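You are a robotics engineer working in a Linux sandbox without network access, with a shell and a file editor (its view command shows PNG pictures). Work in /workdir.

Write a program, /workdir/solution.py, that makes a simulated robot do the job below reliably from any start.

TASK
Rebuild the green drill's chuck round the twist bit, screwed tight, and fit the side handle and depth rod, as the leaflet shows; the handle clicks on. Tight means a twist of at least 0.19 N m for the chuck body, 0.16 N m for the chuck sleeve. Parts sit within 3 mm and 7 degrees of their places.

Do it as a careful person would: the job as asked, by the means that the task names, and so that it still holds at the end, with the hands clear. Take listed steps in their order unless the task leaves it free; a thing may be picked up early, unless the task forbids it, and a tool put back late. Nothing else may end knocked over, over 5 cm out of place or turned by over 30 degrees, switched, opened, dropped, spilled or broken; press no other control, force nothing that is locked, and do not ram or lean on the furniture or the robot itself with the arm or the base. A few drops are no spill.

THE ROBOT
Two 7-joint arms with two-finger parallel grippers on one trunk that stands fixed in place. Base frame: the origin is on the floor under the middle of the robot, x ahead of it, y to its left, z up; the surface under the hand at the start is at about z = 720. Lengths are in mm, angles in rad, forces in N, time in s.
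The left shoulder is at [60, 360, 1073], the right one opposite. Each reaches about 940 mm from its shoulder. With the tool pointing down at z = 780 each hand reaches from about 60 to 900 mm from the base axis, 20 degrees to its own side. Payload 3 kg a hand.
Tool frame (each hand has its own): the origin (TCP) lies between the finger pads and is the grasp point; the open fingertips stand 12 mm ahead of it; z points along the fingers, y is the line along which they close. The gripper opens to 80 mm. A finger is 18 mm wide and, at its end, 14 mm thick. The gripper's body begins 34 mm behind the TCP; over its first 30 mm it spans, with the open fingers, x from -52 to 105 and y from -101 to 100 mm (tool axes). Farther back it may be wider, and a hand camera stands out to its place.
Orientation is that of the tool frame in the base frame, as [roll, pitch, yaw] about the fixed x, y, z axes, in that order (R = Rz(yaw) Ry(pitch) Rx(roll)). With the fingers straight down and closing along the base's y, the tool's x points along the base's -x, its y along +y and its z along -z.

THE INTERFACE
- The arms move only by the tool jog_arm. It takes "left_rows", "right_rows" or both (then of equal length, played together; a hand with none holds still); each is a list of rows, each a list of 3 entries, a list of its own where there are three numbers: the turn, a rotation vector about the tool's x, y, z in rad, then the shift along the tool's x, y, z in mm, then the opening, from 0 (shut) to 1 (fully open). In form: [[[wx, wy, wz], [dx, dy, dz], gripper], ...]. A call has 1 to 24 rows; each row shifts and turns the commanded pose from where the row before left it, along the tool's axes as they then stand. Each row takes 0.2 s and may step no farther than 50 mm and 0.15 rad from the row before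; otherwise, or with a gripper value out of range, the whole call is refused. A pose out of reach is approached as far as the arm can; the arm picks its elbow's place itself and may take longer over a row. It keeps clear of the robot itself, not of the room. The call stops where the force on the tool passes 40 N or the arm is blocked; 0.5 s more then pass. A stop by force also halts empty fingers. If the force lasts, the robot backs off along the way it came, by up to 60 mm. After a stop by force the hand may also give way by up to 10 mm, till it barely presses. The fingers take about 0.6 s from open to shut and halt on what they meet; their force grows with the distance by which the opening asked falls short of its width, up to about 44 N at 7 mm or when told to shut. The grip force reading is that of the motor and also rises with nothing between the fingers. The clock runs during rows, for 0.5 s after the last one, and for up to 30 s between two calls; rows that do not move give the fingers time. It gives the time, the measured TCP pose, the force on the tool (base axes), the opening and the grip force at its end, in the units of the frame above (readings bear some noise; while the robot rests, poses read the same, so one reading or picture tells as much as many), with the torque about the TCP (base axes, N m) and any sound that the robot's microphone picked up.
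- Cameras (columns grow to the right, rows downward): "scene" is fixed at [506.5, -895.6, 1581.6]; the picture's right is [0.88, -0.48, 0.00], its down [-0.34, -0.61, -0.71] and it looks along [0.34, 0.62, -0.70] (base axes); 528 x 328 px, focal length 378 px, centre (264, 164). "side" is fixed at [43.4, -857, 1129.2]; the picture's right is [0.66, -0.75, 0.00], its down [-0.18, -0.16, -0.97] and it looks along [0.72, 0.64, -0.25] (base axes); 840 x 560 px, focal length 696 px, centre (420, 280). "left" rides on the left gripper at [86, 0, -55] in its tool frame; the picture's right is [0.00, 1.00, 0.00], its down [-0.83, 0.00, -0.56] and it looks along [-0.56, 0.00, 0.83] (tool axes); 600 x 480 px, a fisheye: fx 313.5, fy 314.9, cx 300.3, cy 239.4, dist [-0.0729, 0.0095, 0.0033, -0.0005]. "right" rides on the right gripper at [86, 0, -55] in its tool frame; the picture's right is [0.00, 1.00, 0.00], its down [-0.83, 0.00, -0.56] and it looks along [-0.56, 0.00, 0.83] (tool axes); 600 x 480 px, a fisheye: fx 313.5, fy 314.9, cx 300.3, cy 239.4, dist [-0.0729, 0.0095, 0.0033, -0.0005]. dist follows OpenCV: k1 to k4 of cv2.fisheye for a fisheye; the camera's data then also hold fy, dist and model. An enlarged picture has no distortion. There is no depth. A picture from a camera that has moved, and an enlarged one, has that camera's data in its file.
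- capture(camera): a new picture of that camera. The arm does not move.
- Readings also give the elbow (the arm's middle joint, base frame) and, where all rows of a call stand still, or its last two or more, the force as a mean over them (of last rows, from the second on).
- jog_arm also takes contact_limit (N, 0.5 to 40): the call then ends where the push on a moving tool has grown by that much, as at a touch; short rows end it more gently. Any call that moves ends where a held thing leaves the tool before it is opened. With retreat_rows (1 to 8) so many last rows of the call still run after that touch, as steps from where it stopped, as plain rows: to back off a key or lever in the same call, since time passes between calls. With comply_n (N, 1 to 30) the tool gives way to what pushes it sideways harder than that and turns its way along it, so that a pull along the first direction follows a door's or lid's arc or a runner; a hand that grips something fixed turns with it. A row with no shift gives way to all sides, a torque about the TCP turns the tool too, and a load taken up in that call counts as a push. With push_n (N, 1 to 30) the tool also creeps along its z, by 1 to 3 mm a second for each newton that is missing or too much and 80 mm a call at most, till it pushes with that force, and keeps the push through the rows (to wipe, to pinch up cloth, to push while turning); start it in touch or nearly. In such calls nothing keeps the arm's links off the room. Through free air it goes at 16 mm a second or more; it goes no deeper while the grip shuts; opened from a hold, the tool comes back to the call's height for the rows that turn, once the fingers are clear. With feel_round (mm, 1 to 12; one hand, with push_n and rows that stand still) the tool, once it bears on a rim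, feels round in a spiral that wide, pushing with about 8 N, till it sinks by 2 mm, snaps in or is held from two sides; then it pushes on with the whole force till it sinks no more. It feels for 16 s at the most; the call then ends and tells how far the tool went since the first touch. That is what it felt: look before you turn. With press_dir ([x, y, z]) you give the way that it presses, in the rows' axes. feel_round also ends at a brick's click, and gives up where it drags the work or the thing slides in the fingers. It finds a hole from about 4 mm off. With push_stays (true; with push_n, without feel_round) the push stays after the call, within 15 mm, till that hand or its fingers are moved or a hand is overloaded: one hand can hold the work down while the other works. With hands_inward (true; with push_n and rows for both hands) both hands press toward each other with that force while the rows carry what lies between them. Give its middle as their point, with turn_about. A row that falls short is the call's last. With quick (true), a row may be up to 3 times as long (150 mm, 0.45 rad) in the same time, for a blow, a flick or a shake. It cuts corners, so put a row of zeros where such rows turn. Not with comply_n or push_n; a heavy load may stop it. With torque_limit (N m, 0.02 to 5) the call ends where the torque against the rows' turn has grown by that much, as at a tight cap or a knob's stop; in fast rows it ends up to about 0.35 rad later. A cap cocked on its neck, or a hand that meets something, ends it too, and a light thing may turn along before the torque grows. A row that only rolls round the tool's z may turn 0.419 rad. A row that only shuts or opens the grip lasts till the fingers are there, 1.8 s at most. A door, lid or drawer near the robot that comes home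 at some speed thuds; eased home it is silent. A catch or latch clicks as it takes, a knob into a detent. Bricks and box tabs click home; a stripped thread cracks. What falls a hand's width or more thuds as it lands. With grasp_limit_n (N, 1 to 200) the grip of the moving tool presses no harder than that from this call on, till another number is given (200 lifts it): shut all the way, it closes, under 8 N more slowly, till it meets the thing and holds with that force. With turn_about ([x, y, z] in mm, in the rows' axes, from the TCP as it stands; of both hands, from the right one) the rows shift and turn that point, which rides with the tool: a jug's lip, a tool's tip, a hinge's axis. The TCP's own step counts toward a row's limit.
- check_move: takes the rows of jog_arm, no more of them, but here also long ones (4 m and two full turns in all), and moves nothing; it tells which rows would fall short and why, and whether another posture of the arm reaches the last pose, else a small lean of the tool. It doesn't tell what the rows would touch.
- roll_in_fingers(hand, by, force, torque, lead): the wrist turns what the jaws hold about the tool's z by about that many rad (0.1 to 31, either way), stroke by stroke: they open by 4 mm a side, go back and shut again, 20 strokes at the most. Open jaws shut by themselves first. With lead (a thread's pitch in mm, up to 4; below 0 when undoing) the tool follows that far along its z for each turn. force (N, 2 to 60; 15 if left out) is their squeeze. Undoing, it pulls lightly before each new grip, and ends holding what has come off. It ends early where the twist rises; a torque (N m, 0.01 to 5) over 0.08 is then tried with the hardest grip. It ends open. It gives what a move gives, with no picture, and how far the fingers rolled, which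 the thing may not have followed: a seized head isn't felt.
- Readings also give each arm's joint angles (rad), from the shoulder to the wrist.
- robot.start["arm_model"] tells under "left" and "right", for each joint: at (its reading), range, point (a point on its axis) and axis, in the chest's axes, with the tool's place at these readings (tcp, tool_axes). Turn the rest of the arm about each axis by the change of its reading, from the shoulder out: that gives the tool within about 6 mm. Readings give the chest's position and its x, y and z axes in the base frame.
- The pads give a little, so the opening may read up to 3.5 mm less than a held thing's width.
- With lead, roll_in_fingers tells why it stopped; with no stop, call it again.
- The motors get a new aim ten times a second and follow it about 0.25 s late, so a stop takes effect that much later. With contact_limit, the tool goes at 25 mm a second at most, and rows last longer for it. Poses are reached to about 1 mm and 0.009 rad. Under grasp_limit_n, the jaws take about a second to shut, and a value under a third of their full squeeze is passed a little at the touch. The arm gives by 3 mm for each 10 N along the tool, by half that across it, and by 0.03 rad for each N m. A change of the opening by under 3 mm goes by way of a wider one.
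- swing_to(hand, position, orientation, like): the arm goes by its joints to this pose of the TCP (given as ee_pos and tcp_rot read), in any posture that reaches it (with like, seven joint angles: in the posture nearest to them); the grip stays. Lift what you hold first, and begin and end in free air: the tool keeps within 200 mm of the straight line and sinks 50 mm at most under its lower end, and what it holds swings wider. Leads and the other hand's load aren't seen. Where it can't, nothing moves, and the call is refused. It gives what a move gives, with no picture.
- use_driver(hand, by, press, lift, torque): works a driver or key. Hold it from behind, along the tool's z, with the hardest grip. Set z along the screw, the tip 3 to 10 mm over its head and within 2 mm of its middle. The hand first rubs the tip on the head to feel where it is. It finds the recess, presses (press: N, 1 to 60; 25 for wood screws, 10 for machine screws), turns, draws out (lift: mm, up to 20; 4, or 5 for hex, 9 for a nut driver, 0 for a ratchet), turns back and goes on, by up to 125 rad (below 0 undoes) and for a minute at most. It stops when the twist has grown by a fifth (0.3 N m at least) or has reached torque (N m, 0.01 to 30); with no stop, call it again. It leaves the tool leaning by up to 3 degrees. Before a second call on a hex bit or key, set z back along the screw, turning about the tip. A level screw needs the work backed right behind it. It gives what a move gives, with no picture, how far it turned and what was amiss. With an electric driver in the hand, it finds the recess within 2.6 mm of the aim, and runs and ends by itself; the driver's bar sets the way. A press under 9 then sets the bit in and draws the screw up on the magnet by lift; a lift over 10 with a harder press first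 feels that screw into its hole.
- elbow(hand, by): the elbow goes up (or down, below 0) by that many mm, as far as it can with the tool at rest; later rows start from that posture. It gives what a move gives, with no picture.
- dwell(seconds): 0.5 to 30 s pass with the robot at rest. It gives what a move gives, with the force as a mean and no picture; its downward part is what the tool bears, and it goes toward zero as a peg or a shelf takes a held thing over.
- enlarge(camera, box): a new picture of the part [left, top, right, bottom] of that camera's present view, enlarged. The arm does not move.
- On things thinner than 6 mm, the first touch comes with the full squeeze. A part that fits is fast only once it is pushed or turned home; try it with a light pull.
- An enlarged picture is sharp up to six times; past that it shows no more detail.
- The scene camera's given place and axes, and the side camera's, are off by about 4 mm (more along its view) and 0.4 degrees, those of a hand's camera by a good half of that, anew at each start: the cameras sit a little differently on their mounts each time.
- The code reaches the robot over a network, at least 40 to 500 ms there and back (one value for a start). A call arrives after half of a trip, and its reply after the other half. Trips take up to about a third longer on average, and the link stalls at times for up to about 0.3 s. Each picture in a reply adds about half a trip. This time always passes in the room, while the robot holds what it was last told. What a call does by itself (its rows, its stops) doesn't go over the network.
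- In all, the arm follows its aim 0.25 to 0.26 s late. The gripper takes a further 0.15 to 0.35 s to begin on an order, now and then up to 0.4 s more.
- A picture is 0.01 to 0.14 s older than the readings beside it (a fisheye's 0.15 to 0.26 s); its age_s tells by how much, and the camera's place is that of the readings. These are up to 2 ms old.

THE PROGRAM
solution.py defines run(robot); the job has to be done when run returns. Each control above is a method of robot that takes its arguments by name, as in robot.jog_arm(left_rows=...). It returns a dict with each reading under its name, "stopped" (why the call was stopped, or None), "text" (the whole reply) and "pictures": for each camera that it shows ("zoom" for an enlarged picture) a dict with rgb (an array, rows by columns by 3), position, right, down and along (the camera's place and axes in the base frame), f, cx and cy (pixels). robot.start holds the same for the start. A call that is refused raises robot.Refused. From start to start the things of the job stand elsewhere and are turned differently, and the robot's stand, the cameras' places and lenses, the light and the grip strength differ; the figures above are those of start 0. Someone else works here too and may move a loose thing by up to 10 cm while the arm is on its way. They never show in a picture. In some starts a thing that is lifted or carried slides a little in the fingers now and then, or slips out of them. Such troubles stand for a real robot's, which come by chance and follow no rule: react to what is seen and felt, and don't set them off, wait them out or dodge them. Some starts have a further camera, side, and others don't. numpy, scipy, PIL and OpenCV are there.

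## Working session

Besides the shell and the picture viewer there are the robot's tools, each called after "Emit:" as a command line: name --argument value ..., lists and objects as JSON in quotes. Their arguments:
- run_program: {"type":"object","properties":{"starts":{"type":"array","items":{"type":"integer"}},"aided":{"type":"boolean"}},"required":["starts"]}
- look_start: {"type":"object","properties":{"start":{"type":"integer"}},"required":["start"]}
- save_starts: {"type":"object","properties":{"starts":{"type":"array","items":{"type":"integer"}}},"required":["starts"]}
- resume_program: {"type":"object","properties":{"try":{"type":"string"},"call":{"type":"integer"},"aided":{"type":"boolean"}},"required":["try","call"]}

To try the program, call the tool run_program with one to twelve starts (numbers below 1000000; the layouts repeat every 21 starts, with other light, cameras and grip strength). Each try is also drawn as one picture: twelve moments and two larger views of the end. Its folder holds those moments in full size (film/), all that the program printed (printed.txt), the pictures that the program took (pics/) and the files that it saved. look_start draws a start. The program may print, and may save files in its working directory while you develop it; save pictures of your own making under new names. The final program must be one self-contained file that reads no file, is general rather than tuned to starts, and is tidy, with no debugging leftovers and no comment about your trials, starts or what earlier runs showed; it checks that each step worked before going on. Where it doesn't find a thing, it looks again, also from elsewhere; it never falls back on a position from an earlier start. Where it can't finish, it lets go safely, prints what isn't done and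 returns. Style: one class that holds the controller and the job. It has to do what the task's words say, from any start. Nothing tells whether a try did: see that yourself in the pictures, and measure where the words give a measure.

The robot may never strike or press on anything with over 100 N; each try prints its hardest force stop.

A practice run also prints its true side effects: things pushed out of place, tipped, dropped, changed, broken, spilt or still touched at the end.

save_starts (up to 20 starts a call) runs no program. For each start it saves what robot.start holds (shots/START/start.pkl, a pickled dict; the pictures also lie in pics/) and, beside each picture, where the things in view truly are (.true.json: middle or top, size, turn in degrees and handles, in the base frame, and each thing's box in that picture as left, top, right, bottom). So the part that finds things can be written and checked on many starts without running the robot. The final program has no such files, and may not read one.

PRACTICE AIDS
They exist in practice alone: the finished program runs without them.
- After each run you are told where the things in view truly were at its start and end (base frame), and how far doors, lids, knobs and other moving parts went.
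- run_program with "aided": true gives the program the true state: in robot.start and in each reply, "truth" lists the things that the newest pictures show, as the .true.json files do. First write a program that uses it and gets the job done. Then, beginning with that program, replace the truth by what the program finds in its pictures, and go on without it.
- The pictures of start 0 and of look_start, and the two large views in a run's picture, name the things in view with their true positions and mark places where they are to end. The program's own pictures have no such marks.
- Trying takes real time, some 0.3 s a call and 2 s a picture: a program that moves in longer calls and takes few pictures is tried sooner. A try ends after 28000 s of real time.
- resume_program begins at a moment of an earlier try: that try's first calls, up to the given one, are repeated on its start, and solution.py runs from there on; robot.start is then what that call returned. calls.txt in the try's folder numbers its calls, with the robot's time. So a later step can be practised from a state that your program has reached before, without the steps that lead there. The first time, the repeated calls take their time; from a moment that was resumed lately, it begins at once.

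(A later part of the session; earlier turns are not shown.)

View /workdir/runs/002_start0/pics/001_zoom.png

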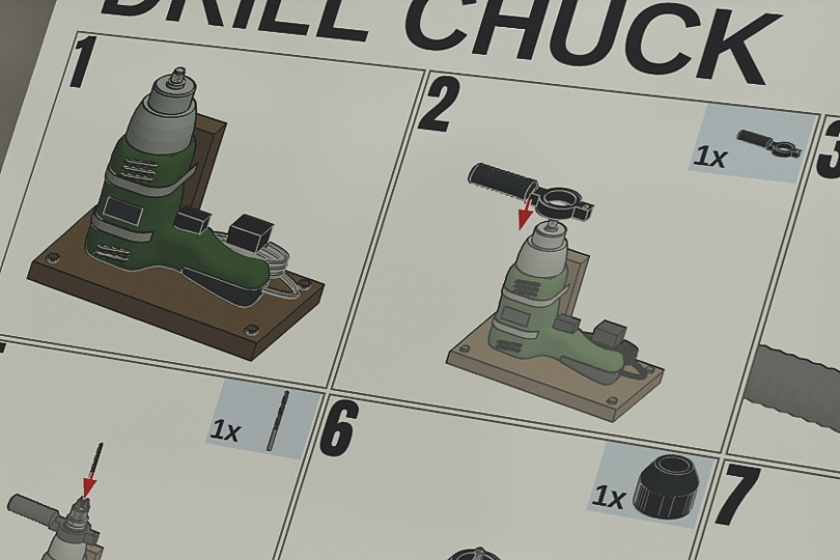

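View /workdir/runs/002_start0/pics/002_zoom.png

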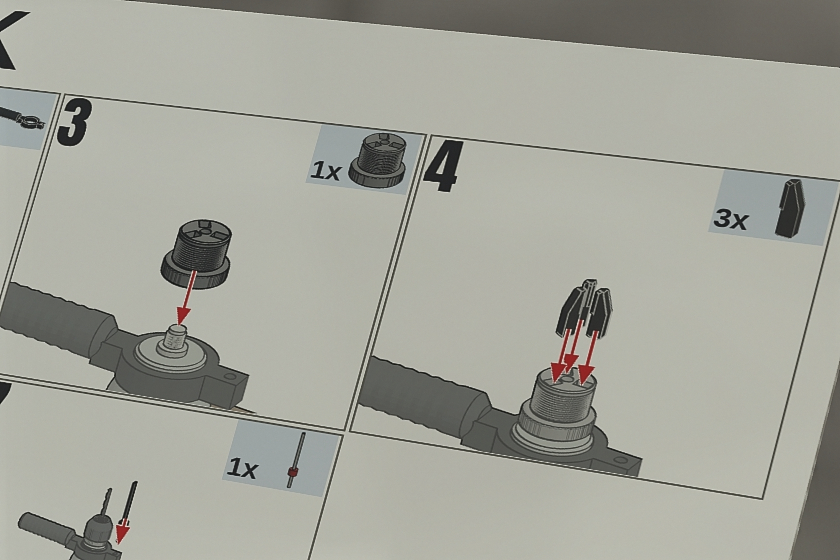

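View /workdir/runs/002_start0/pics/003_zoom.png

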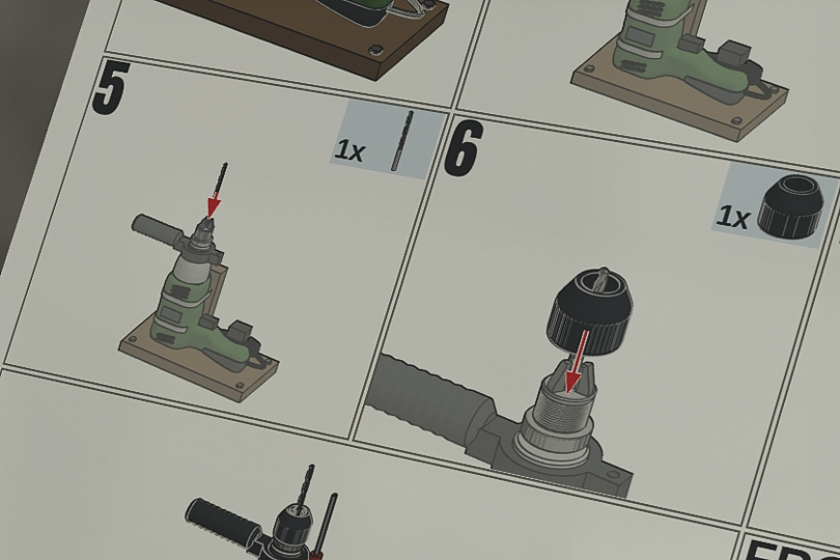

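View /workdir/runs/002_start0/pics/004_zoom.png

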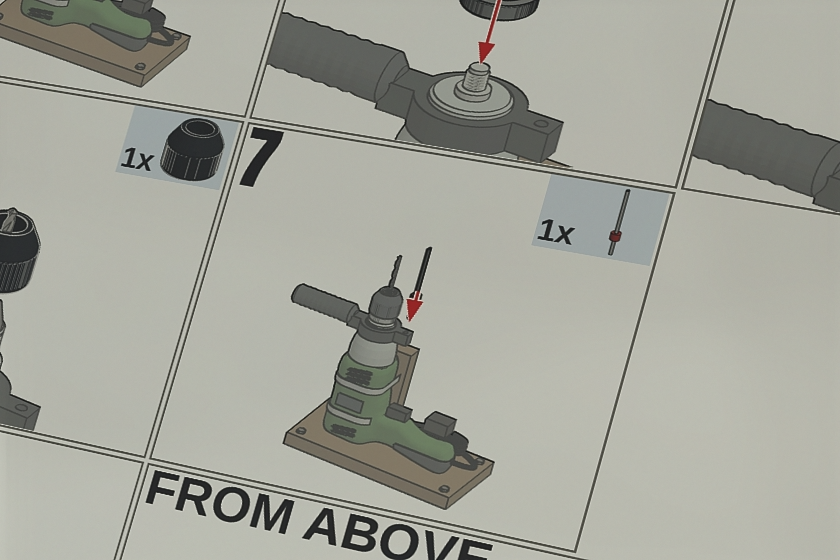

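View /workdir/runs/002_start0/pics/006_zoom.png

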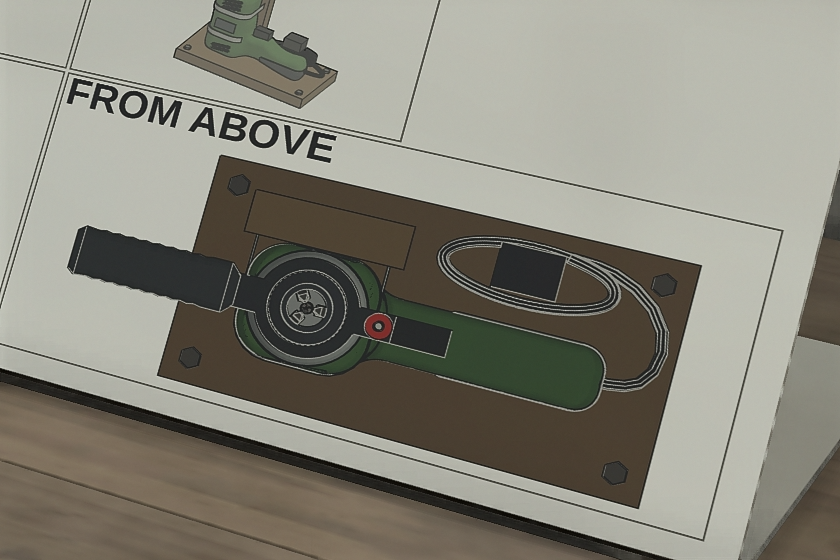

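View /workdir/runs/002_start0/pics/007_zoom.png

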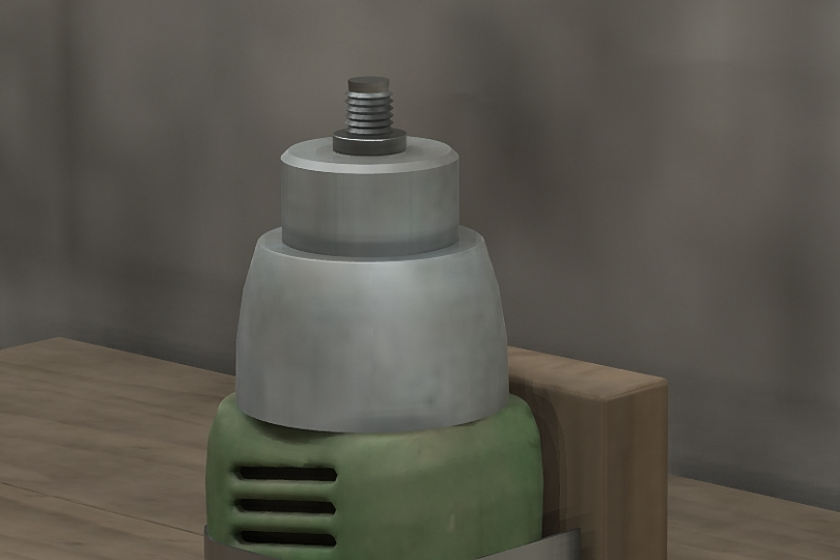

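View /workdir/runs/002_start0/pics/008_zoom.png

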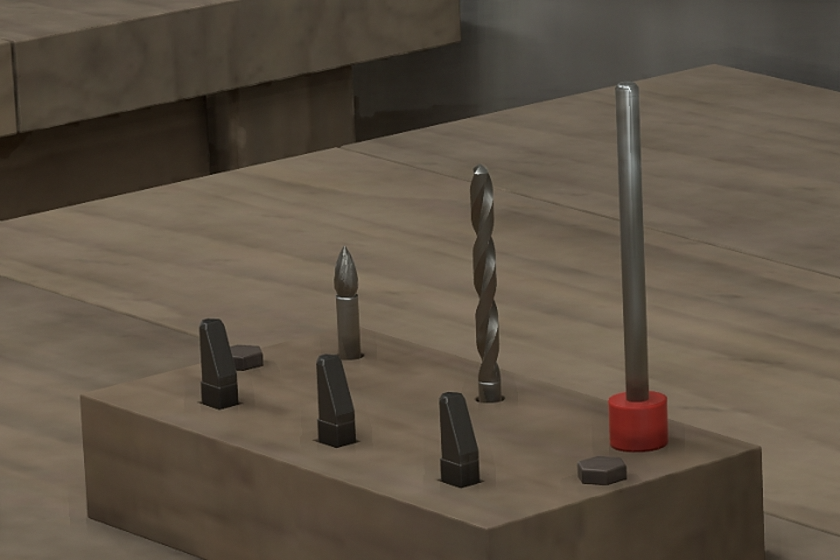

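View /workdir/runs/002_start0/pics/009_zoom.png

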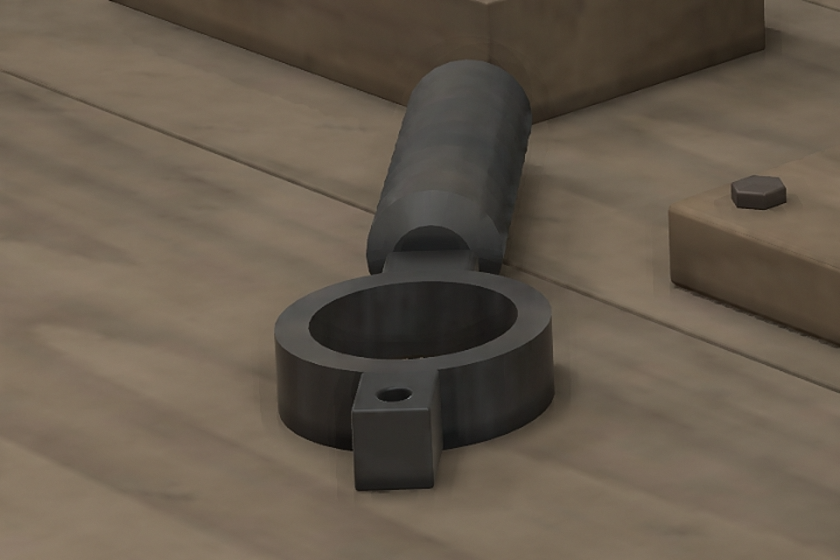

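View /workdir/runs/002_start0/pics/010_zoom.png

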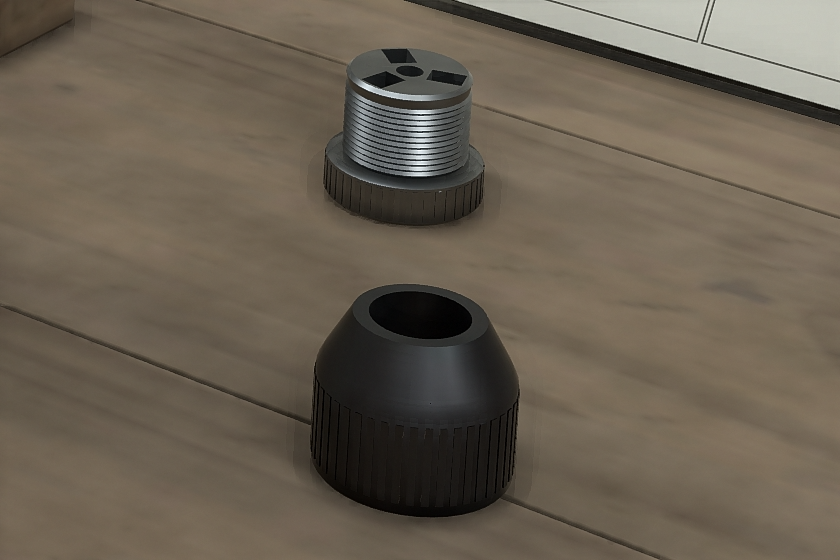

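View /workdir/runs/002_start0/pics/011_zoom.png

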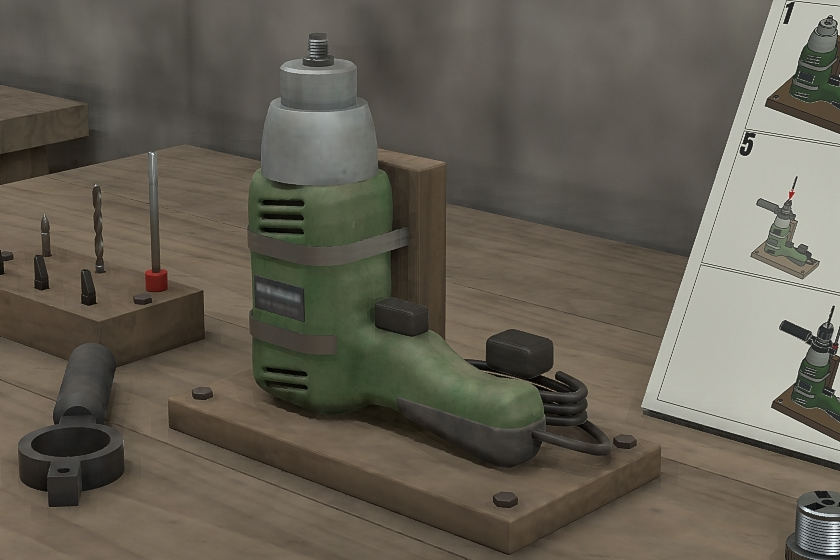

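```bash
cd /workdir; cat shots/0/pics/000_scene.true.json; echo; cat shots/0/pics/000_left.true.json; echo; python3 - <<'EOF'
import pickle, json, glob, numpy as np, cv2
for s in range(20):
    d = pickle.load(open(f'shots/{s}/start.pkl','rb'))
    print(s, list(d['pictures']), [p['rgb'].shape[:2] for p in d['pictures'].values()], d['left_ee_pos'], d['right_ee_pos'], d['left_tcp_rot'], d['right_tcp_rot'], d['chest position'])
    seen={}
    for f in glob.glob(f'shots/{s}/pics/*.true.json'):
        j=json.load(open(f))
        j = j if isinstance(j,list) else j.get('things', j)
        for t in j:
            seen[(t['name'],tuple(t['centre']))]=t
    for k in sorted(seen): print('    ',k, seen[k]['size'], seen[k]['yaw'], seen[k].get('foot_top_z'))
EOF
```

```text
{"time_s": 0.0, "things": [{"name": "chuck jaw", "centre": [775.0, 181.0, 761.0], "size": [10.0, 6.0, 32.0], "yaw": -90.0, "tilt": 0, "foot_top_z": [745.0, 777.0]}, {"name": "chuck jaw", "centre": [775.0, 131.0, 761.0], "size": [10.0, 6.0, 32.0], "yaw": -90.0, "tilt": 0, "foot_top_z": [745.0, 777.0]}, {"name": "chuck jaw", "centre": [775.0, 81.0, 761.0], "size": [10.0, 6.0, 32.0], "yaw": -90.0, "tilt": 0, "foot_top_z": [745.0, 777.0]}, {"name": "lacing twist bit", "centre": [825.0, 130.0, 772.0], "size": [6.0, 6.0, 93.0], "yaw": -90.0, "tilt": 0, "foot_top_z": [726.0, 819.0]}, {"name": "depth rod", "centre": [825.0, 70.0, 787.0], "size": [15.0, 15.0, 125.0], "yaw": -90.0, "tilt": 0, "foot_top_z": [725.0, 850.0], "box": [203, 107, 206, 128]}, {"name": "side handle", "centre": [673.0, -37.0, 735.0], "size": [186.0, 58.0, 30.0], "yaw": -134.0, "tilt": 0, "foot_top_z": [720.0, 750.0], "box": [177, 147, 191, 170]}, {"name": "chuck body", "centre": [820.0, -442.0, 736.0], "size": [39.0, 39.0, 33.0], "yaw": 166.0, "tilt":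 0, "foot_top_z": [720.0, 753.0], "box": [275, 238, 290, 256]}, {"name": "chuck sleeve", "centre": [703.0, -510.0, 738.0], "size": [43.0, 43.0, 36.0], "yaw": -21.0, "tilt": 0, "foot_top_z": [720.0, 756.0], "box": [246, 279, 264, 300]}]}
{"time_s": 0.0, "things": [{"name": "chuck jaw", "centre": [775.0, 181.0, 761.0], "size": [10.0, 6.0, 32.0], "yaw": -90.0, "tilt": 0, "foot_top_z": [745.0, 777.0]}, {"name": "chuck jaw", "centre": [775.0, 131.0, 761.0], "size": [10.0, 6.0, 32.0], "yaw": -90.0, "tilt": 0, "foot_top_z": [745.0, 777.0]}, {"name": "chuck jaw", "centre": [775.0, 81.0, 761.0], "size": [10.0, 6.0, 32.0], "yaw": -90.0, "tilt": 0, "foot_top_z": [745.0, 777.0]}, {"name": "lacing twist bit", "centre": [825.0, 130.0, 772.0], "size": [6.0, 6.0, 93.0], "yaw": -90.0, "tilt": 0, "foot_top_z": [726.0, 819.0], "box": [254, 286, 262, 312]}, {"name": "depth rod", "centre": [825.0, 70.0, 787.0], "size": [15.0, 15.0, 125.0], "yaw": -90.0, "tilt": 0, "foot_top_z": [725.0, 850.0], "box": [218, 284, 235, 325]}, {"name": "side handle", "centre": [673.0, -37.0, 735.0], "size": [186.0, 58.0, 30.0], "yaw": -134.0, "tilt": 0, "foot_top_z": [720.0, 750.0], "box": [124, 173, 210, 249]}, {"name": "chuck body", "centre": [820.0, -442.0, 736.0], "size": [39.0, 39.0, 33.0], "yaw": 166.0, "tilt": 0, "foot_top_z": [720.0, 753.0], "box": [48, 260, 63, 278]}, {"name": "chuck sleeve", "centre": [703.0, -510.0, 738.0], "size": [43.0, 43.0, 36.0], "yaw": -21.0, "tilt": 0, "foot_top_z": [720.0, 756.0], "box": [19, 221, 34, 240]}]}
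0 ['scene', 'right', 'left', 'side'] [(328, 528), (480, 600), (480, 600), (560, 840)] [505.2, 212.7, 1136.9] [576.2, -365.4, 1069.8] [3.142, 0.0, 3.141] [-3.141, 0.0, -3.141] [0.1, -0.1, 1073.2]
     ('chuck body', (820.0, -442.0, 736.0)) [39.0, 39.0, 33.0] 166.0 [720.0, 753.0]
     ('chuck jaw', (775.0, 81.0, 761.0)) [10.0, 6.0, 32.0] -90.0 [745.0, 777.0]
     ('chuck jaw', (775.0, 131.0, 761.0)) [10.0, 6.0, 32.0] -90.0 [745.0, 777.0]
     ('chuck jaw', (775.0, 181.0, 761.0)) [10.0, 6.0, 32.0] -90.0 [745.0, 777.0]
     ('chuck sleeve', (703.0, -510.0, 738.0)) [43.0, 43.0, 36.0] -21.0 [720.0, 756.0]
     ('depth rod', (825.0, 70.0, 787.0)) [15.0, 15.0, 125.0] -90.0 [725.0, 850.0]
     ('lacing twist bit', (825.0, 130.0, 772.0)) [6.0, 6.0, 93.0] -90.0 [726.0, 819.0]
     ('side handle', (673.0, -37.0, 735.0)) [186.0, 58.0, 30.0] -134.0 [720.0, 750.0]
1 ['scene', 'right', 'left', 'side'] [(328, 528), (480, 600), (480, 600), (560, 840)] [448.6, 279.0, 1107.1] [527.8, -158.8, 1114.2] [3.141, 0.0, -3.142] [-3.141, 0.0, -3.141] [-0.1, -0.1, 1073.0]
     ('chuck body', (725.0, -301.0, 736.0)) [39.0, 39.0, 33.0] 74.0 [720.0, 753.0]
     ('chuck jaw', (775.0, 181.0, 761.0)) [10.0, 6.0, 32.0] -90.0 [745.0, 777.0]
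     ('chuck jaw', (775.0, 231.0, 761.0)) [10.0, 6.0, 32.0] -90.0 [745.0, 777.0]
     ('chuck jaw', (775.0, 281.0, 761.0)) [10.0, 6.0, 32.0] -90.0 [745.0, 777.0]
     ('chuck sleeve', (637.0, -168.0, 738.0)) [43.0, 43.0, 36.0] -172.0 [720.0, 756.0]
     ('depth rod', (825.0, 170.0, 787.0)) [15.0, 15.0, 125.0] -90.0 [725.0, 850.0]
     ('lacing twist bit', (825.0, 230.0, 772.0)) [6.0, 6.0, 93.0] -90.0 [726.0, 819.0]
     ('side handle', (691.0, 372.0, 735.0)) [186.0, 58.0, 30.0] 16.0 [720.0, 750.0]
2 ['scene', 'right', 'left', 'side'] [(328, 528), (480, 600), (480, 600), (560, 840)] [495.6, 163.4, 1168.3] [495.6, -274.4, 1109.4] [3.141, -0.001, -3.141] [3.142, 0.0, -3.141] [-0.1, 0.1, 1073.1]
     ('chuck body', (663.0, -268.0, 736.0)) [39.0, 39.0, 33.0] 67.0 [720.0, 753.0]
     ('chuck jaw', (775.0, 81.0, 761.0)) [10.0, 6.0, 32.0] -90.0 [745.0, 777.0]
     ('chuck jaw', (775.0, 131.0, 761.0)) [10.0, 6.0, 32.0] -90.0 [745.0, 777.0]
     ('chuck jaw', (775.0, 181.0, 761.0)) [10.0, 6.0, 32.0] -90.0 [745.0, 777.0]
     ('chuck sleeve', (787.0, -377.0, 738.0)) [43.0, 43.0, 36.0] -50.0 [720.0, 756.0]
     ('depth rod', (825.0, 70.0, 787.0)) [15.0, 15.0, 125.0] -90.0 [725.0, 850.0]
     ('lacing twist bit', (825.0, 130.0, 772.0)) [6.0, 6.0, 93.0] -90.0 [726.0, 819.0]
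     ('side handle', (656.0, -32.0, 735.0)) [186.0, 58.0, 30.0] -60.0 [720.0, 750.0]
3 ['scene', 'right', 'left', 'side'] [(328, 528), (480, 600), (480, 600), (560, 840)] [616.2, 298.3, 1083.9] [619.8, -304.4, 1076.9] [-3.142, 0.0, -3.141] [3.141, 0.0, 3.142] [0.1, -0.0, 1073.0]
     ('chuck body', (656.0, -159.0, 736.0)) [39.0, 39.0, 33.0] -32.0 [720.0, 753.0]
     ('chuck jaw', (775.0, 81.0, 761.0)) [10.0, 6.0, 32.0] -90.0 [745.0, 777.0]
     ('chuck jaw', (775.0, 131.0, 761.0)) [10.0, 6.0, 32.0] -90.0 [745.0, 777.0]
     ('chuck jaw', (775.0, 181.0, 761.0)) [10.0, 6.0, 32.0] -90.0 [745.0, 777.0]
     ('chuck sleeve', (650.0, -300.0, 738.0)) [43.0, 43.0, 36.0] -43.0 [720.0, 756.0]
     ('depth rod', (825.0, 70.0, 787.0)) [15.0, 15.0, 125.0] -90.0 [725.0, 850.0]
     ('lacing twist bit', (825.0, 130.0, 772.0)) [6.0, 6.0, 93.0] -90.0 [726.0, 819.0]
     ('side handle', (669.0, 132.0, 735.0)) [186.0, 58.0, 30.0] 122.0 [720.0, 750.0]
     ('spare burr', (825.0, 190.0, 756.0)) [6.0, 6.0, 60.0] -90.0 [726.0, 786.0]
4 ['scene', 'right', 'left', 'side'] [(328, 528), (480, 600), (480, 600), (560, 840)] [483.3, 224.9, 1068.8] [651.4, -209.5, 1099.0] [3.142, 0.0, 3.142] [3.142, 0.0, 3.141] [-0.2, 0.1, 1072.9]
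     ('chuck body', (797.0, -316.0, 736.0)) [39.0, 39.0, 33.0] 0.0 [720.0, 753.0]
     ('chuck jaw', (775.0, 131.0, 761.0)) [10.0, 6.0, 32.0] -90.0 [745.0, 777.0]
     ('chuck jaw', (775.0, 181.0, 761.0)) [10.0, 6.0, 32.0] -90.0 [745.0, 777.0]
     ('chuck jaw', (775.0, 231.0, 761.0)) [10.0, 6.0, 32.0] -90.0 [745.0, 777.0]
     ('chuck sleeve', (882.0, -126.0, 738.0)) [43.0, 43.0, 36.0] 10.0 [720.0, 756.0]
     ('depth rod', (825.0, 120.0, 787.0)) [15.0, 15.0, 125.0] -90.0 [725.0, 850.0]
     ('lacing twist bit', (825.0, 180.0, 772.0)) [6.0, 6.0, 93.0] -90.0 [726.0, 819.0]
     ('side handle', (647.0, -76.0, 735.0)) [186.0, 58.0, 30.0] -56.0 [720.0, 750.0]
5 ['scene', 'right', 'left', 'side'] [(328, 528), (480, 600), (480, 600), (560, 840)] [568.3, 245.7, 1068.6] [474.4, -229.4, 1174.8] [-3.142, 0.0, -3.141] [3.142, 0.0, -3.142] [-0.1, -0.0, 1073.1]
     ('chuck body', (698.0, -118.0, 736.0)) [39.0, 39.0, 33.0] -122.0 [720.0, 753.0]
     ('chuck jaw', (775.0, 81.0, 761.0)) [10.0, 6.0, 32.0] -90.0 [745.0, 777.0]
     ('chuck jaw', (775.0, 131.0, 761.0)) [10.0, 6.0, 32.0] -90.0 [745.0, 777.0]
     ('chuck jaw', (775.0, 181.0, 761.0)) [10.0, 6.0, 32.0] -90.0 [745.0, 777.0]
     ('chuck sleeve', (705.0, -438.0, 738.0)) [43.0, 43.0, 36.0] 64.0 [720.0, 756.0]
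     ('depth rod', (825.0, 70.0, 787.0)) [15.0, 15.0, 125.0] -90.0 [725.0, 850.0]
     ('lacing twist bit', (825.0, 130.0, 772.0)) [6.0, 6.0, 93.0] -90.0 [726.0, 819.0]
     ('side handle', (696.0, 10.0, 735.0)) [186.0, 58.0, 30.0] 3.0 [720.0, 750.0]
     ('spare burr', (825.0, 190.0, 756.0)) [6.0, 6.0, 60.0] -90.0 [726.0, 786.0]
6 ['scene', 'right', 'left', 'side'] [(328, 528), (480, 600), (480, 600), (560, 840)] [571.5, 163.4, 1098.3] [538.2, -240.8, 1078.4] [3.141, 0.0, 3.141] [-3.141, 0.0, -3.141] [-0.1, 0.1, 1072.8]
     ('chuck body', (847.0, -344.0, 736.0)) [39.0, 39.0, 33.0] -97.0 [720.0, 753.0]
     ('chuck jaw', (775.0, 81.0, 761.0)) [10.0, 6.0, 32.0] -90.0 [745.0, 777.0]
     ('chuck jaw', (775.0, 131.0, 761.0)) [10.0, 6.0, 32.0] -90.0 [745.0, 777.0]
     ('chuck jaw', (775.0, 181.0, 761.0)) [10.0, 6.0, 32.0] -90.0 [745.0, 777.0]
     ('chuck sleeve', (634.0, -140.0, 738.0)) [43.0, 43.0, 36.0] -134.0 [720.0, 756.0]
     ('depth rod', (825.0, 70.0, 787.0)) [15.0, 15.0, 125.0] -90.0 [725.0, 850.0]
     ('lacing twist bit', (825.0, 130.0, 772.0)) [6.0, 6.0, 93.0] -90.0 [726.0, 819.0]
     ('side handle', (666.0, 61.0, 735.0)) [186.0, 58.0, 30.0] 60.0 [720.0, 750.0]
     ('spare burr', (825.0, 190.0, 756.0)) [6.0, 6.0, 60.0] -90.0 [726.0, 786.0]
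7 ['scene', 'right', 'left', 'side'] [(328, 528), (480, 600), (480, 600), (560, 840)] [543.6, 315.7, 1079.3] [608.8, -170.4, 1134.4] [3.142, 0.0, -3.141] [-3.142, 0.0, -3.14] [0.1, -0.0, 1072.9]
     ('chuck body', (782.0, -368.0, 736.0)) [39.0, 39.0, 33.0] -106.0 [720.0, 753.0]
     ('chuck jaw', (775.0, 181.0, 761.0)) [10.0, 6.0, 32.0] -90.0 [745.0, 777.0]
     ('chuck jaw', (775.0, 231.0, 761.0)) [10.0, 6.0, 32.0] -90.0 [745.0, 777.0]
     ('chuck jaw', (775.0, 281.0, 761.0)) [10.0, 6.0, 32.0] -90.0 [745.0, 777.0]
     ('chuck sleeve', (666.0, -340.0, 738.0)) [43.0, 43.0, 36.0] 73.0 [720.0, 756.0]
     ('depth rod', (825.0, 170.0, 787.0)) [15.0, 15.0, 125.0] -90.0 [725.0, 850.0]
     ('lacing twist bit', (825.0, 230.0, 772.0)) [6.0, 6.0, 93.0] -90.0 [726.0, 819.0]
     ('side handle', (710.0, 183.0, 735.0)) [186.0, 58.0, 30.0] -86.0 [720.0, 750.0]
     ('spare burr', (825.0, 290.0, 756.0)) [6.0, 6.0, 60.0] -90.0 [726.0, 786.0]
8 ['scene', 'right', 'left', 'side'] [(328, 528), (480, 600), (480, 600), (560, 840)] [489.1, 274.7, 1101.1] [619.0, -216.5, 1174.4] [3.141, 0.0, 3.141] [3.142, 0.0, 3.141] [-0.2, -0.1, 1072.8]
     ('chuck body', (823.0, -383.0, 736.0)) [39.0, 39.0, 33.0] -3.0 [720.0, 753.0]
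     ('chuck jaw', (775.0, 181.0, 761.0)) [10.0, 6.0, 32.0] -90.0 [745.0, 777.0]
     ('chuck jaw', (775.0, 231.0, 761.0)) [10.0, 6.0, 32.0] -90.0 [745.0, 777.0]
     ('chuck jaw', (775.0, 281.0, 761.0)) [10.0, 6.0, 32.0] -90.0 [745.0, 777.0]
     ('chuck sleeve', (698.0, 24.0, 738.0)) [43.0, 43.0, 36.0] -74.0 [720.0, 756.0]
     ('depth rod', (825.0, 170.0, 787.0)) [15.0, 15.0, 125.0] -90.0 [725.0, 850.0]
     ('lacing twist bit', (825.0, 230.0, 772.0)) [6.0, 6.0, 93.0] -90.0 [726.0, 819.0]
     ('side handle', (678.0, 209.0, 735.0)) [186.0, 58.0, 30.0] 63.0 [720.0, 750.0]
9 ['scene', 'right', 'left', 'side'] [(328, 528), (480, 600), (480, 600), (560, 840)] [586.0, 329.8, 1172.2] [557.4, -238.5, 1169.2] [-3.141, 0.0, 3.141] [-3.142, 0.0, 3.142] [0.1, 0.1, 1073.2]
     ('chuck body', (702.0, -247.0, 736.0)) [39.0, 39.0, 33.0] 17.0 [720.0, 753.0]
     ('chuck jaw', (775.0, 181.0, 761.0)) [10.0, 6.0, 32.0] -90.0 [745.0, 777.0]
     ('chuck jaw', (775.0, 231.0, 761.0)) [10.0, 6.0, 32.0] -90.0 [745.0, 777.0]
     ('chuck jaw', (775.0, 281.0, 761.0)) [10.0, 6.0, 32.0] -90.0 [745.0, 777.0]
     ('chuck sleeve', (637.0, -434.0, 738.0)) [43.0, 43.0, 36.0] 91.0 [720.0, 756.0]
     ('depth rod', (825.0, 170.0, 787.0)) [15.0, 15.0, 125.0] -90.0 [725.0, 850.0]
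     ('lacing twist bit', (825.0, 230.0, 772.0)) [6.0, 6.0, 93.0] -90.0 [726.0, 819.0]
     ('side handle', (633.0, 77.0, 735.0)) [186.0, 58.0, 30.0] 51.0 [720.0, 750.0]
10 ['scene', 'right', 'left', 'side'] [(328, 528), (480, 600), (480, 600), (560, 840)] [504.7, 233.4, 1149.7] [584.1, -311.9, 1135.9] [-3.142, 0.0, 3.142] [-3.141, 0.0, 3.142] [0.0, -0.1, 1073.0]
     ('chuck body', (709.0, -385.0, 736.0)) [39.0, 39.0, 33.0] -148.0 [720.0, 753.0]
     ('chuck jaw', (775.0, 81.0, 761.0)) [10.0, 6.0, 32.0] -90.0 [745.0, 777.0]
     ('chuck jaw', (775.0, 131.0, 761.0)) [10.0, 6.0, 32.0] -90.0 [745.0, 777.0]
     ('chuck jaw', (775.0, 181.0, 761.0)) [10.0, 6.0, 32.0] -90.0 [745.0, 777.0]
     ('chuck sleeve', (679.0, -170.0, 738.0)) [43.0, 43.0, 36.0] -172.0 [720.0, 756.0]
     ('depth rod', (825.0, 70.0, 787.0)) [15.0, 15.0, 125.0] -90.0 [725.0, 850.0]
     ('lacing twist bit', (825.0, 130.0, 772.0)) [6.0, 6.0, 93.0] -90.0 [726.0, 819.0]
     ('side handle', (665.0, -21.0, 735.0)) [186.0, 58.0, 30.0] -88.0 [720.0, 750.0]
11 ['scene', 'right', 'left', 'side'] [(328, 528), (480, 600), (480, 600), (560, 840)] [513.3, 238.0, 1167.5] [555.7, -218.8, 1101.8] [3.141, 0.0, -3.141] [-3.141, 0.0, 3.142] [0.1, -0.1, 1072.9]
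     ('chuck body', (625.0, -143.0, 736.0)) [39.0, 39.0, 33.0] 52.0 [720.0, 753.0]
     ('chuck jaw', (775.0, 81.0, 761.0)) [10.0, 6.0, 32.0] -90.0 [745.0, 777.0]
     ('chuck jaw', (775.0, 131.0, 761.0)) [10.0, 6.0, 32.0] -90.0 [745.0, 777.0]
     ('chuck jaw', (775.0, 181.0, 761.0)) [10.0, 6.0, 32.0] -90.0 [745.0, 777.0]
     ('chuck sleeve', (701.0, -424.0, 738.0)) [43.0, 43.0, 36.0] -42.0 [720.0, 756.0]
     ('depth rod', (825.0, 70.0, 787.0)) [15.0, 15.0, 125.0] -90.0 [725.0, 850.0]
     ('lacing twist bit', (825.0, 130.0, 772.0)) [6.0, 6.0, 93.0] -90.0 [726.0, 819.0]
     ('side handle', (686.0, 201.0, 735.0)) [186.0, 58.0, 30.0] 80.0 [720.0, 750.0]
12 ['scene', 'right', 'left', 'side'] [(328, 528), (480, 600), (480, 600), (560, 840)] [485.7, 200.4, 1128.5] [622.2, -317.8, 1077.4] [-3.141, 0.0, -3.142] [-3.141, 0.0, -3.142] [0.1, 0.0, 1073.1]
     ('chuck body', (753.0, -532.0, 736.0)) [39.0, 39.0, 33.0] 97.0 [720.0, 753.0]
     ('chuck jaw', (775.0, 81.0, 761.0)) [10.0, 6.0, 32.0] -90.0 [745.0, 777.0]
     ('chuck jaw', (775.0, 131.0, 761.0)) [10.0, 6.0, 32.0] -90.0 [745.0, 777.0]
     ('chuck jaw', (775.0, 181.0, 761.0)) [10.0, 6.0, 32.0] -90.0 [745.0, 777.0]
     ('chuck sleeve', (594.0, -376.0, 738.0)) [43.0, 43.0, 36.0] -44.0 [720.0, 756.0]
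     ('depth rod', (825.0, 70.0, 787.0)) [15.0, 15.0, 125.0] -90.0 [725.0, 850.0]
     ('lacing twist bit', (825.0, 130.0, 772.0)) [6.0, 6.0, 93.0] -90.0 [726.0, 819.0]
     ('side handle', (636.0, -136.0, 735.0)) [186.0, 58.0, 30.0] 127.0 [720.0, 750.0]
13 ['scene', 'right', 'left', 'side'] [(328, 528), (480, 600), (480, 600), (560, 840)] [655.8, 228.7, 1079.3] [488.8, -197.8, 1080.4] [-3.141, 0.0, 3.141] [3.141, 0.0, -3.142] [0.0, -0.0, 1072.8]
     ('chuck body', (631.0, -243.0, 736.0)) [39.0, 39.0, 33.0] -27.0 [720.0, 753.0]
     ('chuck jaw', (775.0, 131.0, 761.0)) [10.0, 6.0, 32.0] -90.0 [745.0, 777.0]
     ('chuck jaw', (775.0, 181.0, 761.0)) [10.0, 6.0, 32.0] -90.0 [745.0, 777.0]
     ('chuck jaw', (775.0, 231.0, 761.0)) [10.0, 6.0, 32.0] -90.0 [745.0, 777.0]
     ('chuck sleeve', (757.0, -411.0, 738.0)) [43.0, 43.0, 36.0] -129.0 [720.0, 756.0]
     ('depth rod', (825.0, 120.0, 787.0)) [15.0, 15.0, 125.0] -90.0 [725.0, 850.0]
     ('lacing twist bit', (825.0, 180.0, 772.0)) [6.0, 6.0, 93.0] -90.0 [726.0, 819.0]
     ('side handle', (660.0, 17.0, 735.0)) [186.0, 58.0, 30.0] 107.0 [720.0, 750.0]
     ('spare burr', (825.0, 240.0, 756.0)) [6.0, 6.0, 60.0] -90.0 [726.0, 786.0]
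14 ['scene', 'right', 'left', 'side'] [(328, 528), (480, 600), (480, 600), (560, 840)] [467.2, 212.8, 1079.4] [597.1, -233.1, 1149.8] [3.141, 0.0, 3.142] [-3.141, 0.0, 3.142] [0.2, 0.0, 1073.1]
     ('chuck body', (740.0, -367.0, 736.0)) [39.0, 39.0, 33.0] 119.0 [720.0, 753.0]
     ('chuck jaw', (775.0, 81.0, 761.0)) [10.0, 6.0, 32.0] -90.0 [745.0, 777.0]
     ('chuck jaw', (775.0, 131.0, 761.0)) [10.0, 6.0, 32.0] -90.0 [745.0, 777.0]
     ('chuck jaw', (775.0, 181.0, 761.0)) [10.0, 6.0, 32.0] -90.0 [745.0, 777.0]
     ('chuck sleeve', (596.0, -234.0, 738.0)) [43.0, 43.0, 36.0] -113.0 [720.0, 756.0]
     ('depth rod', (825.0, 70.0, 787.0)) [15.0, 15.0, 125.0] -90.0 [725.0, 850.0]
     ('lacing twist bit', (825.0, 130.0, 772.0)) [6.0, 6.0, 93.0] -90.0 [726.0, 819.0]
     ('side handle', (689.0, 27.0, 735.0)) [186.0, 58.0, 30.0] 86.0 [720.0, 750.0]
15 ['scene', 'right', 'left', 'side'] [(328, 528), (480, 600), (480, 600), (560, 840)] [604.5, 335.7, 1136.9] [562.6, -129.6, 1094.3] [-3.142, 0.0, 3.141] [-3.141, 0.0, 3.142] [0.0, -0.2, 1073.2]
     ('chuck body', (701.0, -249.0, 736.0)) [39.0, 39.0, 33.0] 173.0 [720.0, 753.0]
     ('chuck jaw', (775.0, 181.0, 761.0)) [10.0, 6.0, 32.0] -90.0 [745.0, 777.0]
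     ('chuck jaw', (775.0, 231.0, 761.0)) [10.0, 6.0, 32.0] -90.0 [745.0, 777.0]
     ('chuck jaw', (775.0, 281.0, 761.0)) [10.0, 6.0, 32.0] -90.0 [745.0, 777.0]
     ('chuck sleeve', (637.0, -325.0, 738.0)) [43.0, 43.0, 36.0] 10.0 [720.0, 756.0]
     ('depth rod', (825.0, 170.0, 787.0)) [15.0, 15.0, 125.0] -90.0 [725.0, 850.0]
     ('lacing twist bit', (825.0, 230.0, 772.0)) [6.0, 6.0, 93.0] -90.0 [726.0, 819.0]
     ('side handle', (665.0, 261.0, 735.0)) [186.0, 58.0, 30.0] 130.0 [720.0, 750.0]
     ('spare burr', (825.0, 290.0, 756.0)) [6.0, 6.0, 60.0] -90.0 [726.0, 786.0]
16 ['scene', 'right', 'left', 'side'] [(328, 528), (480, 600), (480, 600), (560, 840)] [493.6, 199.9, 1107.5] [484.6, -215.3, 1142.4] [3.141, 0.0, 3.141] [3.142, 0.0, 3.142] [-0.2, 0.1, 1072.9]
     ('chuck body', (631.0, -190.0, 736.0)) [39.0, 39.0, 33.0] -43.0 [720.0, 753.0]
     ('chuck jaw', (775.0, 81.0, 761.0)) [10.0, 6.0, 32.0] -90.0 [745.0, 777.0]
     ('chuck jaw', (775.0, 131.0, 761.0)) [10.0, 6.0, 32.0] -90.0 [745.0, 777.0]
     ('chuck jaw', (775.0, 181.0, 761.0)) [10.0, 6.0, 32.0] -90.0 [745.0, 777.0]
     ('chuck sleeve', (766.0, -365.0, 738.0)) [43.0, 43.0, 36.0] -19.0 [720.0, 756.0]
     ('depth rod', (825.0, 70.0, 787.0)) [15.0, 15.0, 125.0] -90.0 [725.0, 850.0]
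     ('lacing twist bit', (825.0, 130.0, 772.0)) [6.0, 6.0, 93.0] -90.0 [726.0, 819.0]
     ('side handle', (671.0, 128.0, 735.0)) [186.0, 58.0, 30.0] 105.0 [720.0, 750.0]
17 ['scene', 'right', 'left', 'side'] [(328, 528), (480, 600), (480, 600), (560, 840)] [537.9, 261.6, 1140.1] [548.8, -143.8, 1076.3] [3.141, 0.0, 3.141] [-3.141, 0.0, 3.141] [-0.1, -0.0, 1073.2]
     ('chuck body', (639.0, -261.0, 736.0)) [39.0, 39.0, 33.0] 17.0 [720.0, 753.0]
     ('chuck jaw', (775.0, 181.0, 761.0)) [10.0, 6.0, 32.0] -90.0 [745.0, 777.0]
     ('chuck jaw', (775.0, 231.0, 761.0)) [10.0, 6.0, 32.0] -90.0 [745.0, 777.0]
     ('chuck jaw', (775.0, 281.0, 761.0)) [10.0, 6.0, 32.0] -90.0 [745.0, 777.0]
     ('chuck sleeve', (789.0, -290.0, 738.0)) [43.0, 43.0, 36.0] -114.0 [720.0, 756.0]
     ('depth rod', (825.0, 170.0, 787.0)) [15.0, 15.0, 125.0] -90.0 [725.0, 850.0]
     ('lacing twist bit', (825.0, 230.0, 772.0)) [6.0, 6.0, 93.0] -90.0 [726.0, 819.0]
     ('side handle', (654.0, 251.0, 735.0)) [186.0, 58.0, 30.0] 164.0 [720.0, 750.0]
18 ['scene', 'right', 'left', 'side'] [(328, 528), (480, 600), (480, 600), (560, 840)] [582.5, 332.8, 1151.0] [621.2, -309.5, 1140.4] [-3.142, 0.0, 3.141] [3.141, 0.0, -3.142] [-0.0, -0.1, 1073.0]
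     ('chuck body', (614.0, -33.0, 736.0)) [39.0, 39.0, 33.0] 1.0 [720.0, 753.0]
     ('chuck jaw', (775.0, 81.0, 761.0)) [10.0, 6.0, 32.0] -90.0 [745.0, 777.0]
     ('chuck jaw', (775.0, 131.0, 761.0)) [10.0, 6.0, 32.0] -90.0 [745.0, 777.0]
     ('chuck jaw', (775.0, 181.0, 761.0)) [10.0, 6.0, 32.0] -90.0 [745.0, 777.0]
     ('chuck sleeve', (674.0, -277.0, 738.0)) [43.0, 43.0, 36.0] 107.0 [720.0, 756.0]
     ('depth rod', (825.0, 70.0, 787.0)) [15.0, 15.0, 125.0] -90.0 [725.0, 850.0]
     ('lacing twist bit', (825.0, 130.0, 772.0)) [6.0, 6.0, 93.0] -90.0 [726.0, 819.0]
     ('side handle', (688.0, 287.0, 735.0)) [186.0, 58.0, 30.0] 92.0 [720.0, 750.0]
19 ['scene', 'right', 'left', 'side'] [(328, 528), (480, 600), (480, 600), (560, 840)] [608.1, 339.2, 1137.7] [509.1, -253.0, 1094.0] [3.141, 0.0, -3.141] [-3.142, 0.0, 3.141] [-0.1, 0.1, 1073.0]
     ('chuck body', (584.0, -280.0, 736.0)) [39.0, 39.0, 33.0] -53.0 [720.0, 753.0]
     ('chuck jaw', (775.0, 131.0, 761.0)) [10.0, 6.0, 32.0] -90.0 [745.0, 777.0]
     ('chuck jaw', (775.0, 181.0, 761.0)) [10.0, 6.0, 32.0] -90.0 [745.0, 777.0]
     ('chuck jaw', (775.0, 231.0, 761.0)) [10.0, 6.0, 32.0] -90.0 [745.0, 777.0]
     ('chuck sleeve', (779.0, -388.0, 738.0)) [43.0, 43.0, 36.0] 49.0 [720.0, 756.0]
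     ('depth rod', (825.0, 120.0, 787.0)) [15.0, 15.0, 125.0] -90.0 [725.0, 850.0]
     ('lacing twist bit', (825.0, 180.0, 772.0)) [6.0, 6.0, 93.0] -90.0 [726.0, 819.0]
     ('side handle', (630.0, -24.0, 735.0)) [186.0, 58.0, 30.0] 120.0 [720.0, 750.0]
```

```bash
cd /workdir; mkdir -p tmp; python3 - <<'EOF'
import pickle, numpy as np, cv2
for cam in ['scene','side','left','right']:
    ims=[]
    for s in range(20):
        d = pickle.load(open(f'shots/{s}/start.pkl','rb'))
        p=d['pictures'][cam]
        im=cv2.resize(p['rgb'][:,:,::-1],(480,int(480*p['rgb'].shape[0]/p['rgb'].shape[1])),interpolation=cv2.INTER_AREA)
        cv2.putText(im,str(s),(5,20),0,0.7,(0,255,255),2)
        ims.append(im)
        if cam in('scene','side'): print(cam,s,p['position'],p['f'],p['along'])
        elif s<5: print(cam,s,p['position']-np.array(d[cam+'_ee_pos']),p['f'],p['fy'],p['cx'],p['cy'],p['dist'],p['along'],p['right'])
    cv2.imwrite(f'tmp/all_{cam}.png',np.vstack([np.hstack(ims[i*4:i*4+4]) for i in range(5)]))
EOF
```

```text
scene 0 [ 506.5 -895.6 1581.6] 377.9 [ 0.344   0.6236 -0.702 ]
scene 1 [ 264.9 1415.6 1837.4] 450.6 [ 0.2636 -0.7842 -0.5617]
scene 2 [ 497.6 -886.5 1589.2] 400.6 [ 0.2715  0.6732 -0.6878]
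scene 3 [ 208.8 -697.9 1625.2] 450.6 [ 0.5095  0.4364 -0.7416]
scene 4 [ 489.2  382.5 1722.7] 319.8 [ 0.2414 -0.4511 -0.8592]
scene 5 [   60.5 -1075.5  1719.4] 450.6 [ 0.521   0.6136 -0.5933]
scene 6 [ 410.7 -961.8 1468.4] 406.2 [ 0.3957  0.7057 -0.5878]
scene 7 [ 551.5  566.6 1598.8] 367.4 [ 0.1599 -0.619  -0.7689]
scene 8 [ 514.   524.8 1654. ] 344.9 [ 0.1998 -0.5478 -0.8124]
scene 9 [  90.2 -611.5 1495.4] 427.3 [ 0.6211  0.4784 -0.6207]
scene 10 [ 123.4 -730.6 1406.6] 450.6 [ 0.6137  0.6016 -0.5113]
scene 11 [  195.3 -1146.3  1748.7] 450.6 [ 0.407   0.6738 -0.6168]
scene 12 [ 391.8  278.9 1718.9] 398.5 [ 0.3336 -0.474  -0.8149]
scene 13 [ 230.9 -866.5 1847.7] 450.6 [ 0.3718  0.586  -0.7199]
scene 14 [ 496.6  442.5 1621.7] 382.1 [ 0.2117 -0.5929 -0.7769]
scene 15 [  360.2 -1119.6  1578.9] 450.6 [ 0.3037  0.7883 -0.5351]
scene 16 [ 254.4 -828.  1423.9] 442.9 [ 0.4816  0.6936 -0.5357]
scene 17 [ 411.6 -690.4 1732.7] 439.9 [ 0.4045  0.4897 -0.7724]
scene 18 [ 129.7 -613.8 1598.2] 450.6 [ 0.5823  0.3882 -0.7143]
scene 19 [  311.4 -1058.4  1871. ] 450.6 [ 0.3374  0.6501 -0.6808]
side 0 [  43.4 -857.  1129.2] 696.0 [ 0.7246  0.6432 -0.2474]
side 1 [ 240.3 -762.2 1230.8] 716.6 [ 0.5655  0.7491 -0.3449]
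side 2 [ 443.5  711.9 1143.3] 703.8 [ 0.2537 -0.9321 -0.2585]
side 3 [  38.2  944.  1456.8] 769.3 [ 0.4601 -0.7695 -0.4429]
side 4 [ 395.9 -966.8 1289.3] 708.3 [ 0.4281  0.8081 -0.4046]
side 5 [  315.7 -1067.3  1161.3] 769.3 [ 0.5067  0.8249 -0.2506]
side 6 [ -119.3 -1171.   1200.7] 769.3 [ 0.6836  0.7035 -0.1941]
side 7 [ 210.3 -769.6 1108.5] 676.2 [ 0.6249  0.7464 -0.2288]
side 8 [-151.3 -955.8 1201.6] 769.3 [ 0.7077  0.6756 -0.2066]
side 9 [ 216.7 1071.5 1315.3] 769.3 [ 0.3733 -0.8726 -0.315 ]
side 10 [ 326.6  644.2 1239.7] 769.3 [ 0.4064 -0.8321 -0.3775]
side 11 [  51.   622.3 1216.5] 712.2 [ 0.6193 -0.715  -0.3246]
side 12 [ 270.8 -922.1 1332.9] 678.3 [ 0.523   0.7169 -0.461 ]
side 13 [ 386.   753.1 1185.1] 769.3 [ 0.2996 -0.8976 -0.3234]
side 14 [  33.2 -666.3 1175.2] 708.6 [ 0.7461  0.5958 -0.2974]
side 15 [  49.6  553.4 1340.2] 629.9 [ 0.653  -0.5892 -0.4758]
side 16 [ 546.   691.  1332.4] 584.2 [ 0.102  -0.8594 -0.501 ]
side 17 [ 430.7  821.5 1192.2] 624.2 [ 0.2459 -0.9071 -0.3418]
side 18 [ 479.2  894.2 1110.7] 650.5 [ 0.1437 -0.955  -0.2595]
side 19 [ 487.9  900.6 1115.6] 769.3 [ 0.1503 -0.9687 -0.1975]
left 0 [-86.5   0.3  54.6] 313.5 314.9 300.3 239.4 [-0.0729  0.0095  0.0033 -0.0005] [ 0.5638  0.002  -0.8259] [-3.3e-03  1.0e+00  2.0e-04]
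left 1 [-84.8   0.3  54.8] 313.5 314.9 300.3 239.4 [-0.0729  0.0095  0.0033 -0.0005] [ 5.622e-01 -6.000e-04 -8.269e-01] [1.7e-03 1.0e+00 5.0e-04]
left 2 [-84.9  -0.3  54.6] 313.5 314.9 300.3 239.4 [-0.0729  0.0095  0.0033 -0.0005] [ 0.5621  0.0016 -0.8271] [-0.0012  1.      0.0012]
left 3 [-85.    0.3  54.6] 313.5 314.9 300.3 239.4 [-0.0729  0.0095  0.0033 -0.0005] [ 5.614e-01 -5.000e-04 -8.276e-01] [-0.0018  1.     -0.0018]
left 4 [-86.4  -0.3  54.5] 313.5 314.9 300.3 239.4 [-0.0729  0.0095  0.0033 -0.0005] [ 5.629e-01 -8.000e-04 -8.266e-01] [ 8.e-04  1.e+00 -4.e-04]
right 0 [-85.7   0.1  55.4] 313.5 314.9 300.3 239.4 [-0.0729  0.0095  0.0033 -0.0005] [ 0.5639  0.0022 -0.8259] [-0.0037  1.      0.    ]
right 1 [-85.4  -0.3  55.2] 313.5 314.9 300.3 239.4 [-0.0729  0.0095  0.0033 -0.0005] [ 5.624e-01 -6.000e-04 -8.268e-01] [1.9e-03 1.0e+00 5.0e-04]
right 2 [-85.7  -0.6  55.3] 313.5 314.9 300.3 239.4 [-0.0729  0.0095  0.0033 -0.0005] [ 0.562   0.0012 -0.8272] [-1.1e-03  1.0e+00  7.0e-04]
right 3 [-85.4  -0.2  55.4] 313.5 314.9 300.3 239.4 [-0.0729  0.0095  0.0033 -0.0005] [ 5.616e-01 -2.000e-04 -8.274e-01] [-0.002   1.     -0.0015]
right 4 [-85.9  -0.4  55.2] 313.5 314.9 300.3 239.4 [-0.0729  0.0095  0.0033 -0.0005] [ 5.630e-01 -4.000e-04 -8.265e-01] [ 5.e-04  1.e+00 -1.e-04]
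```

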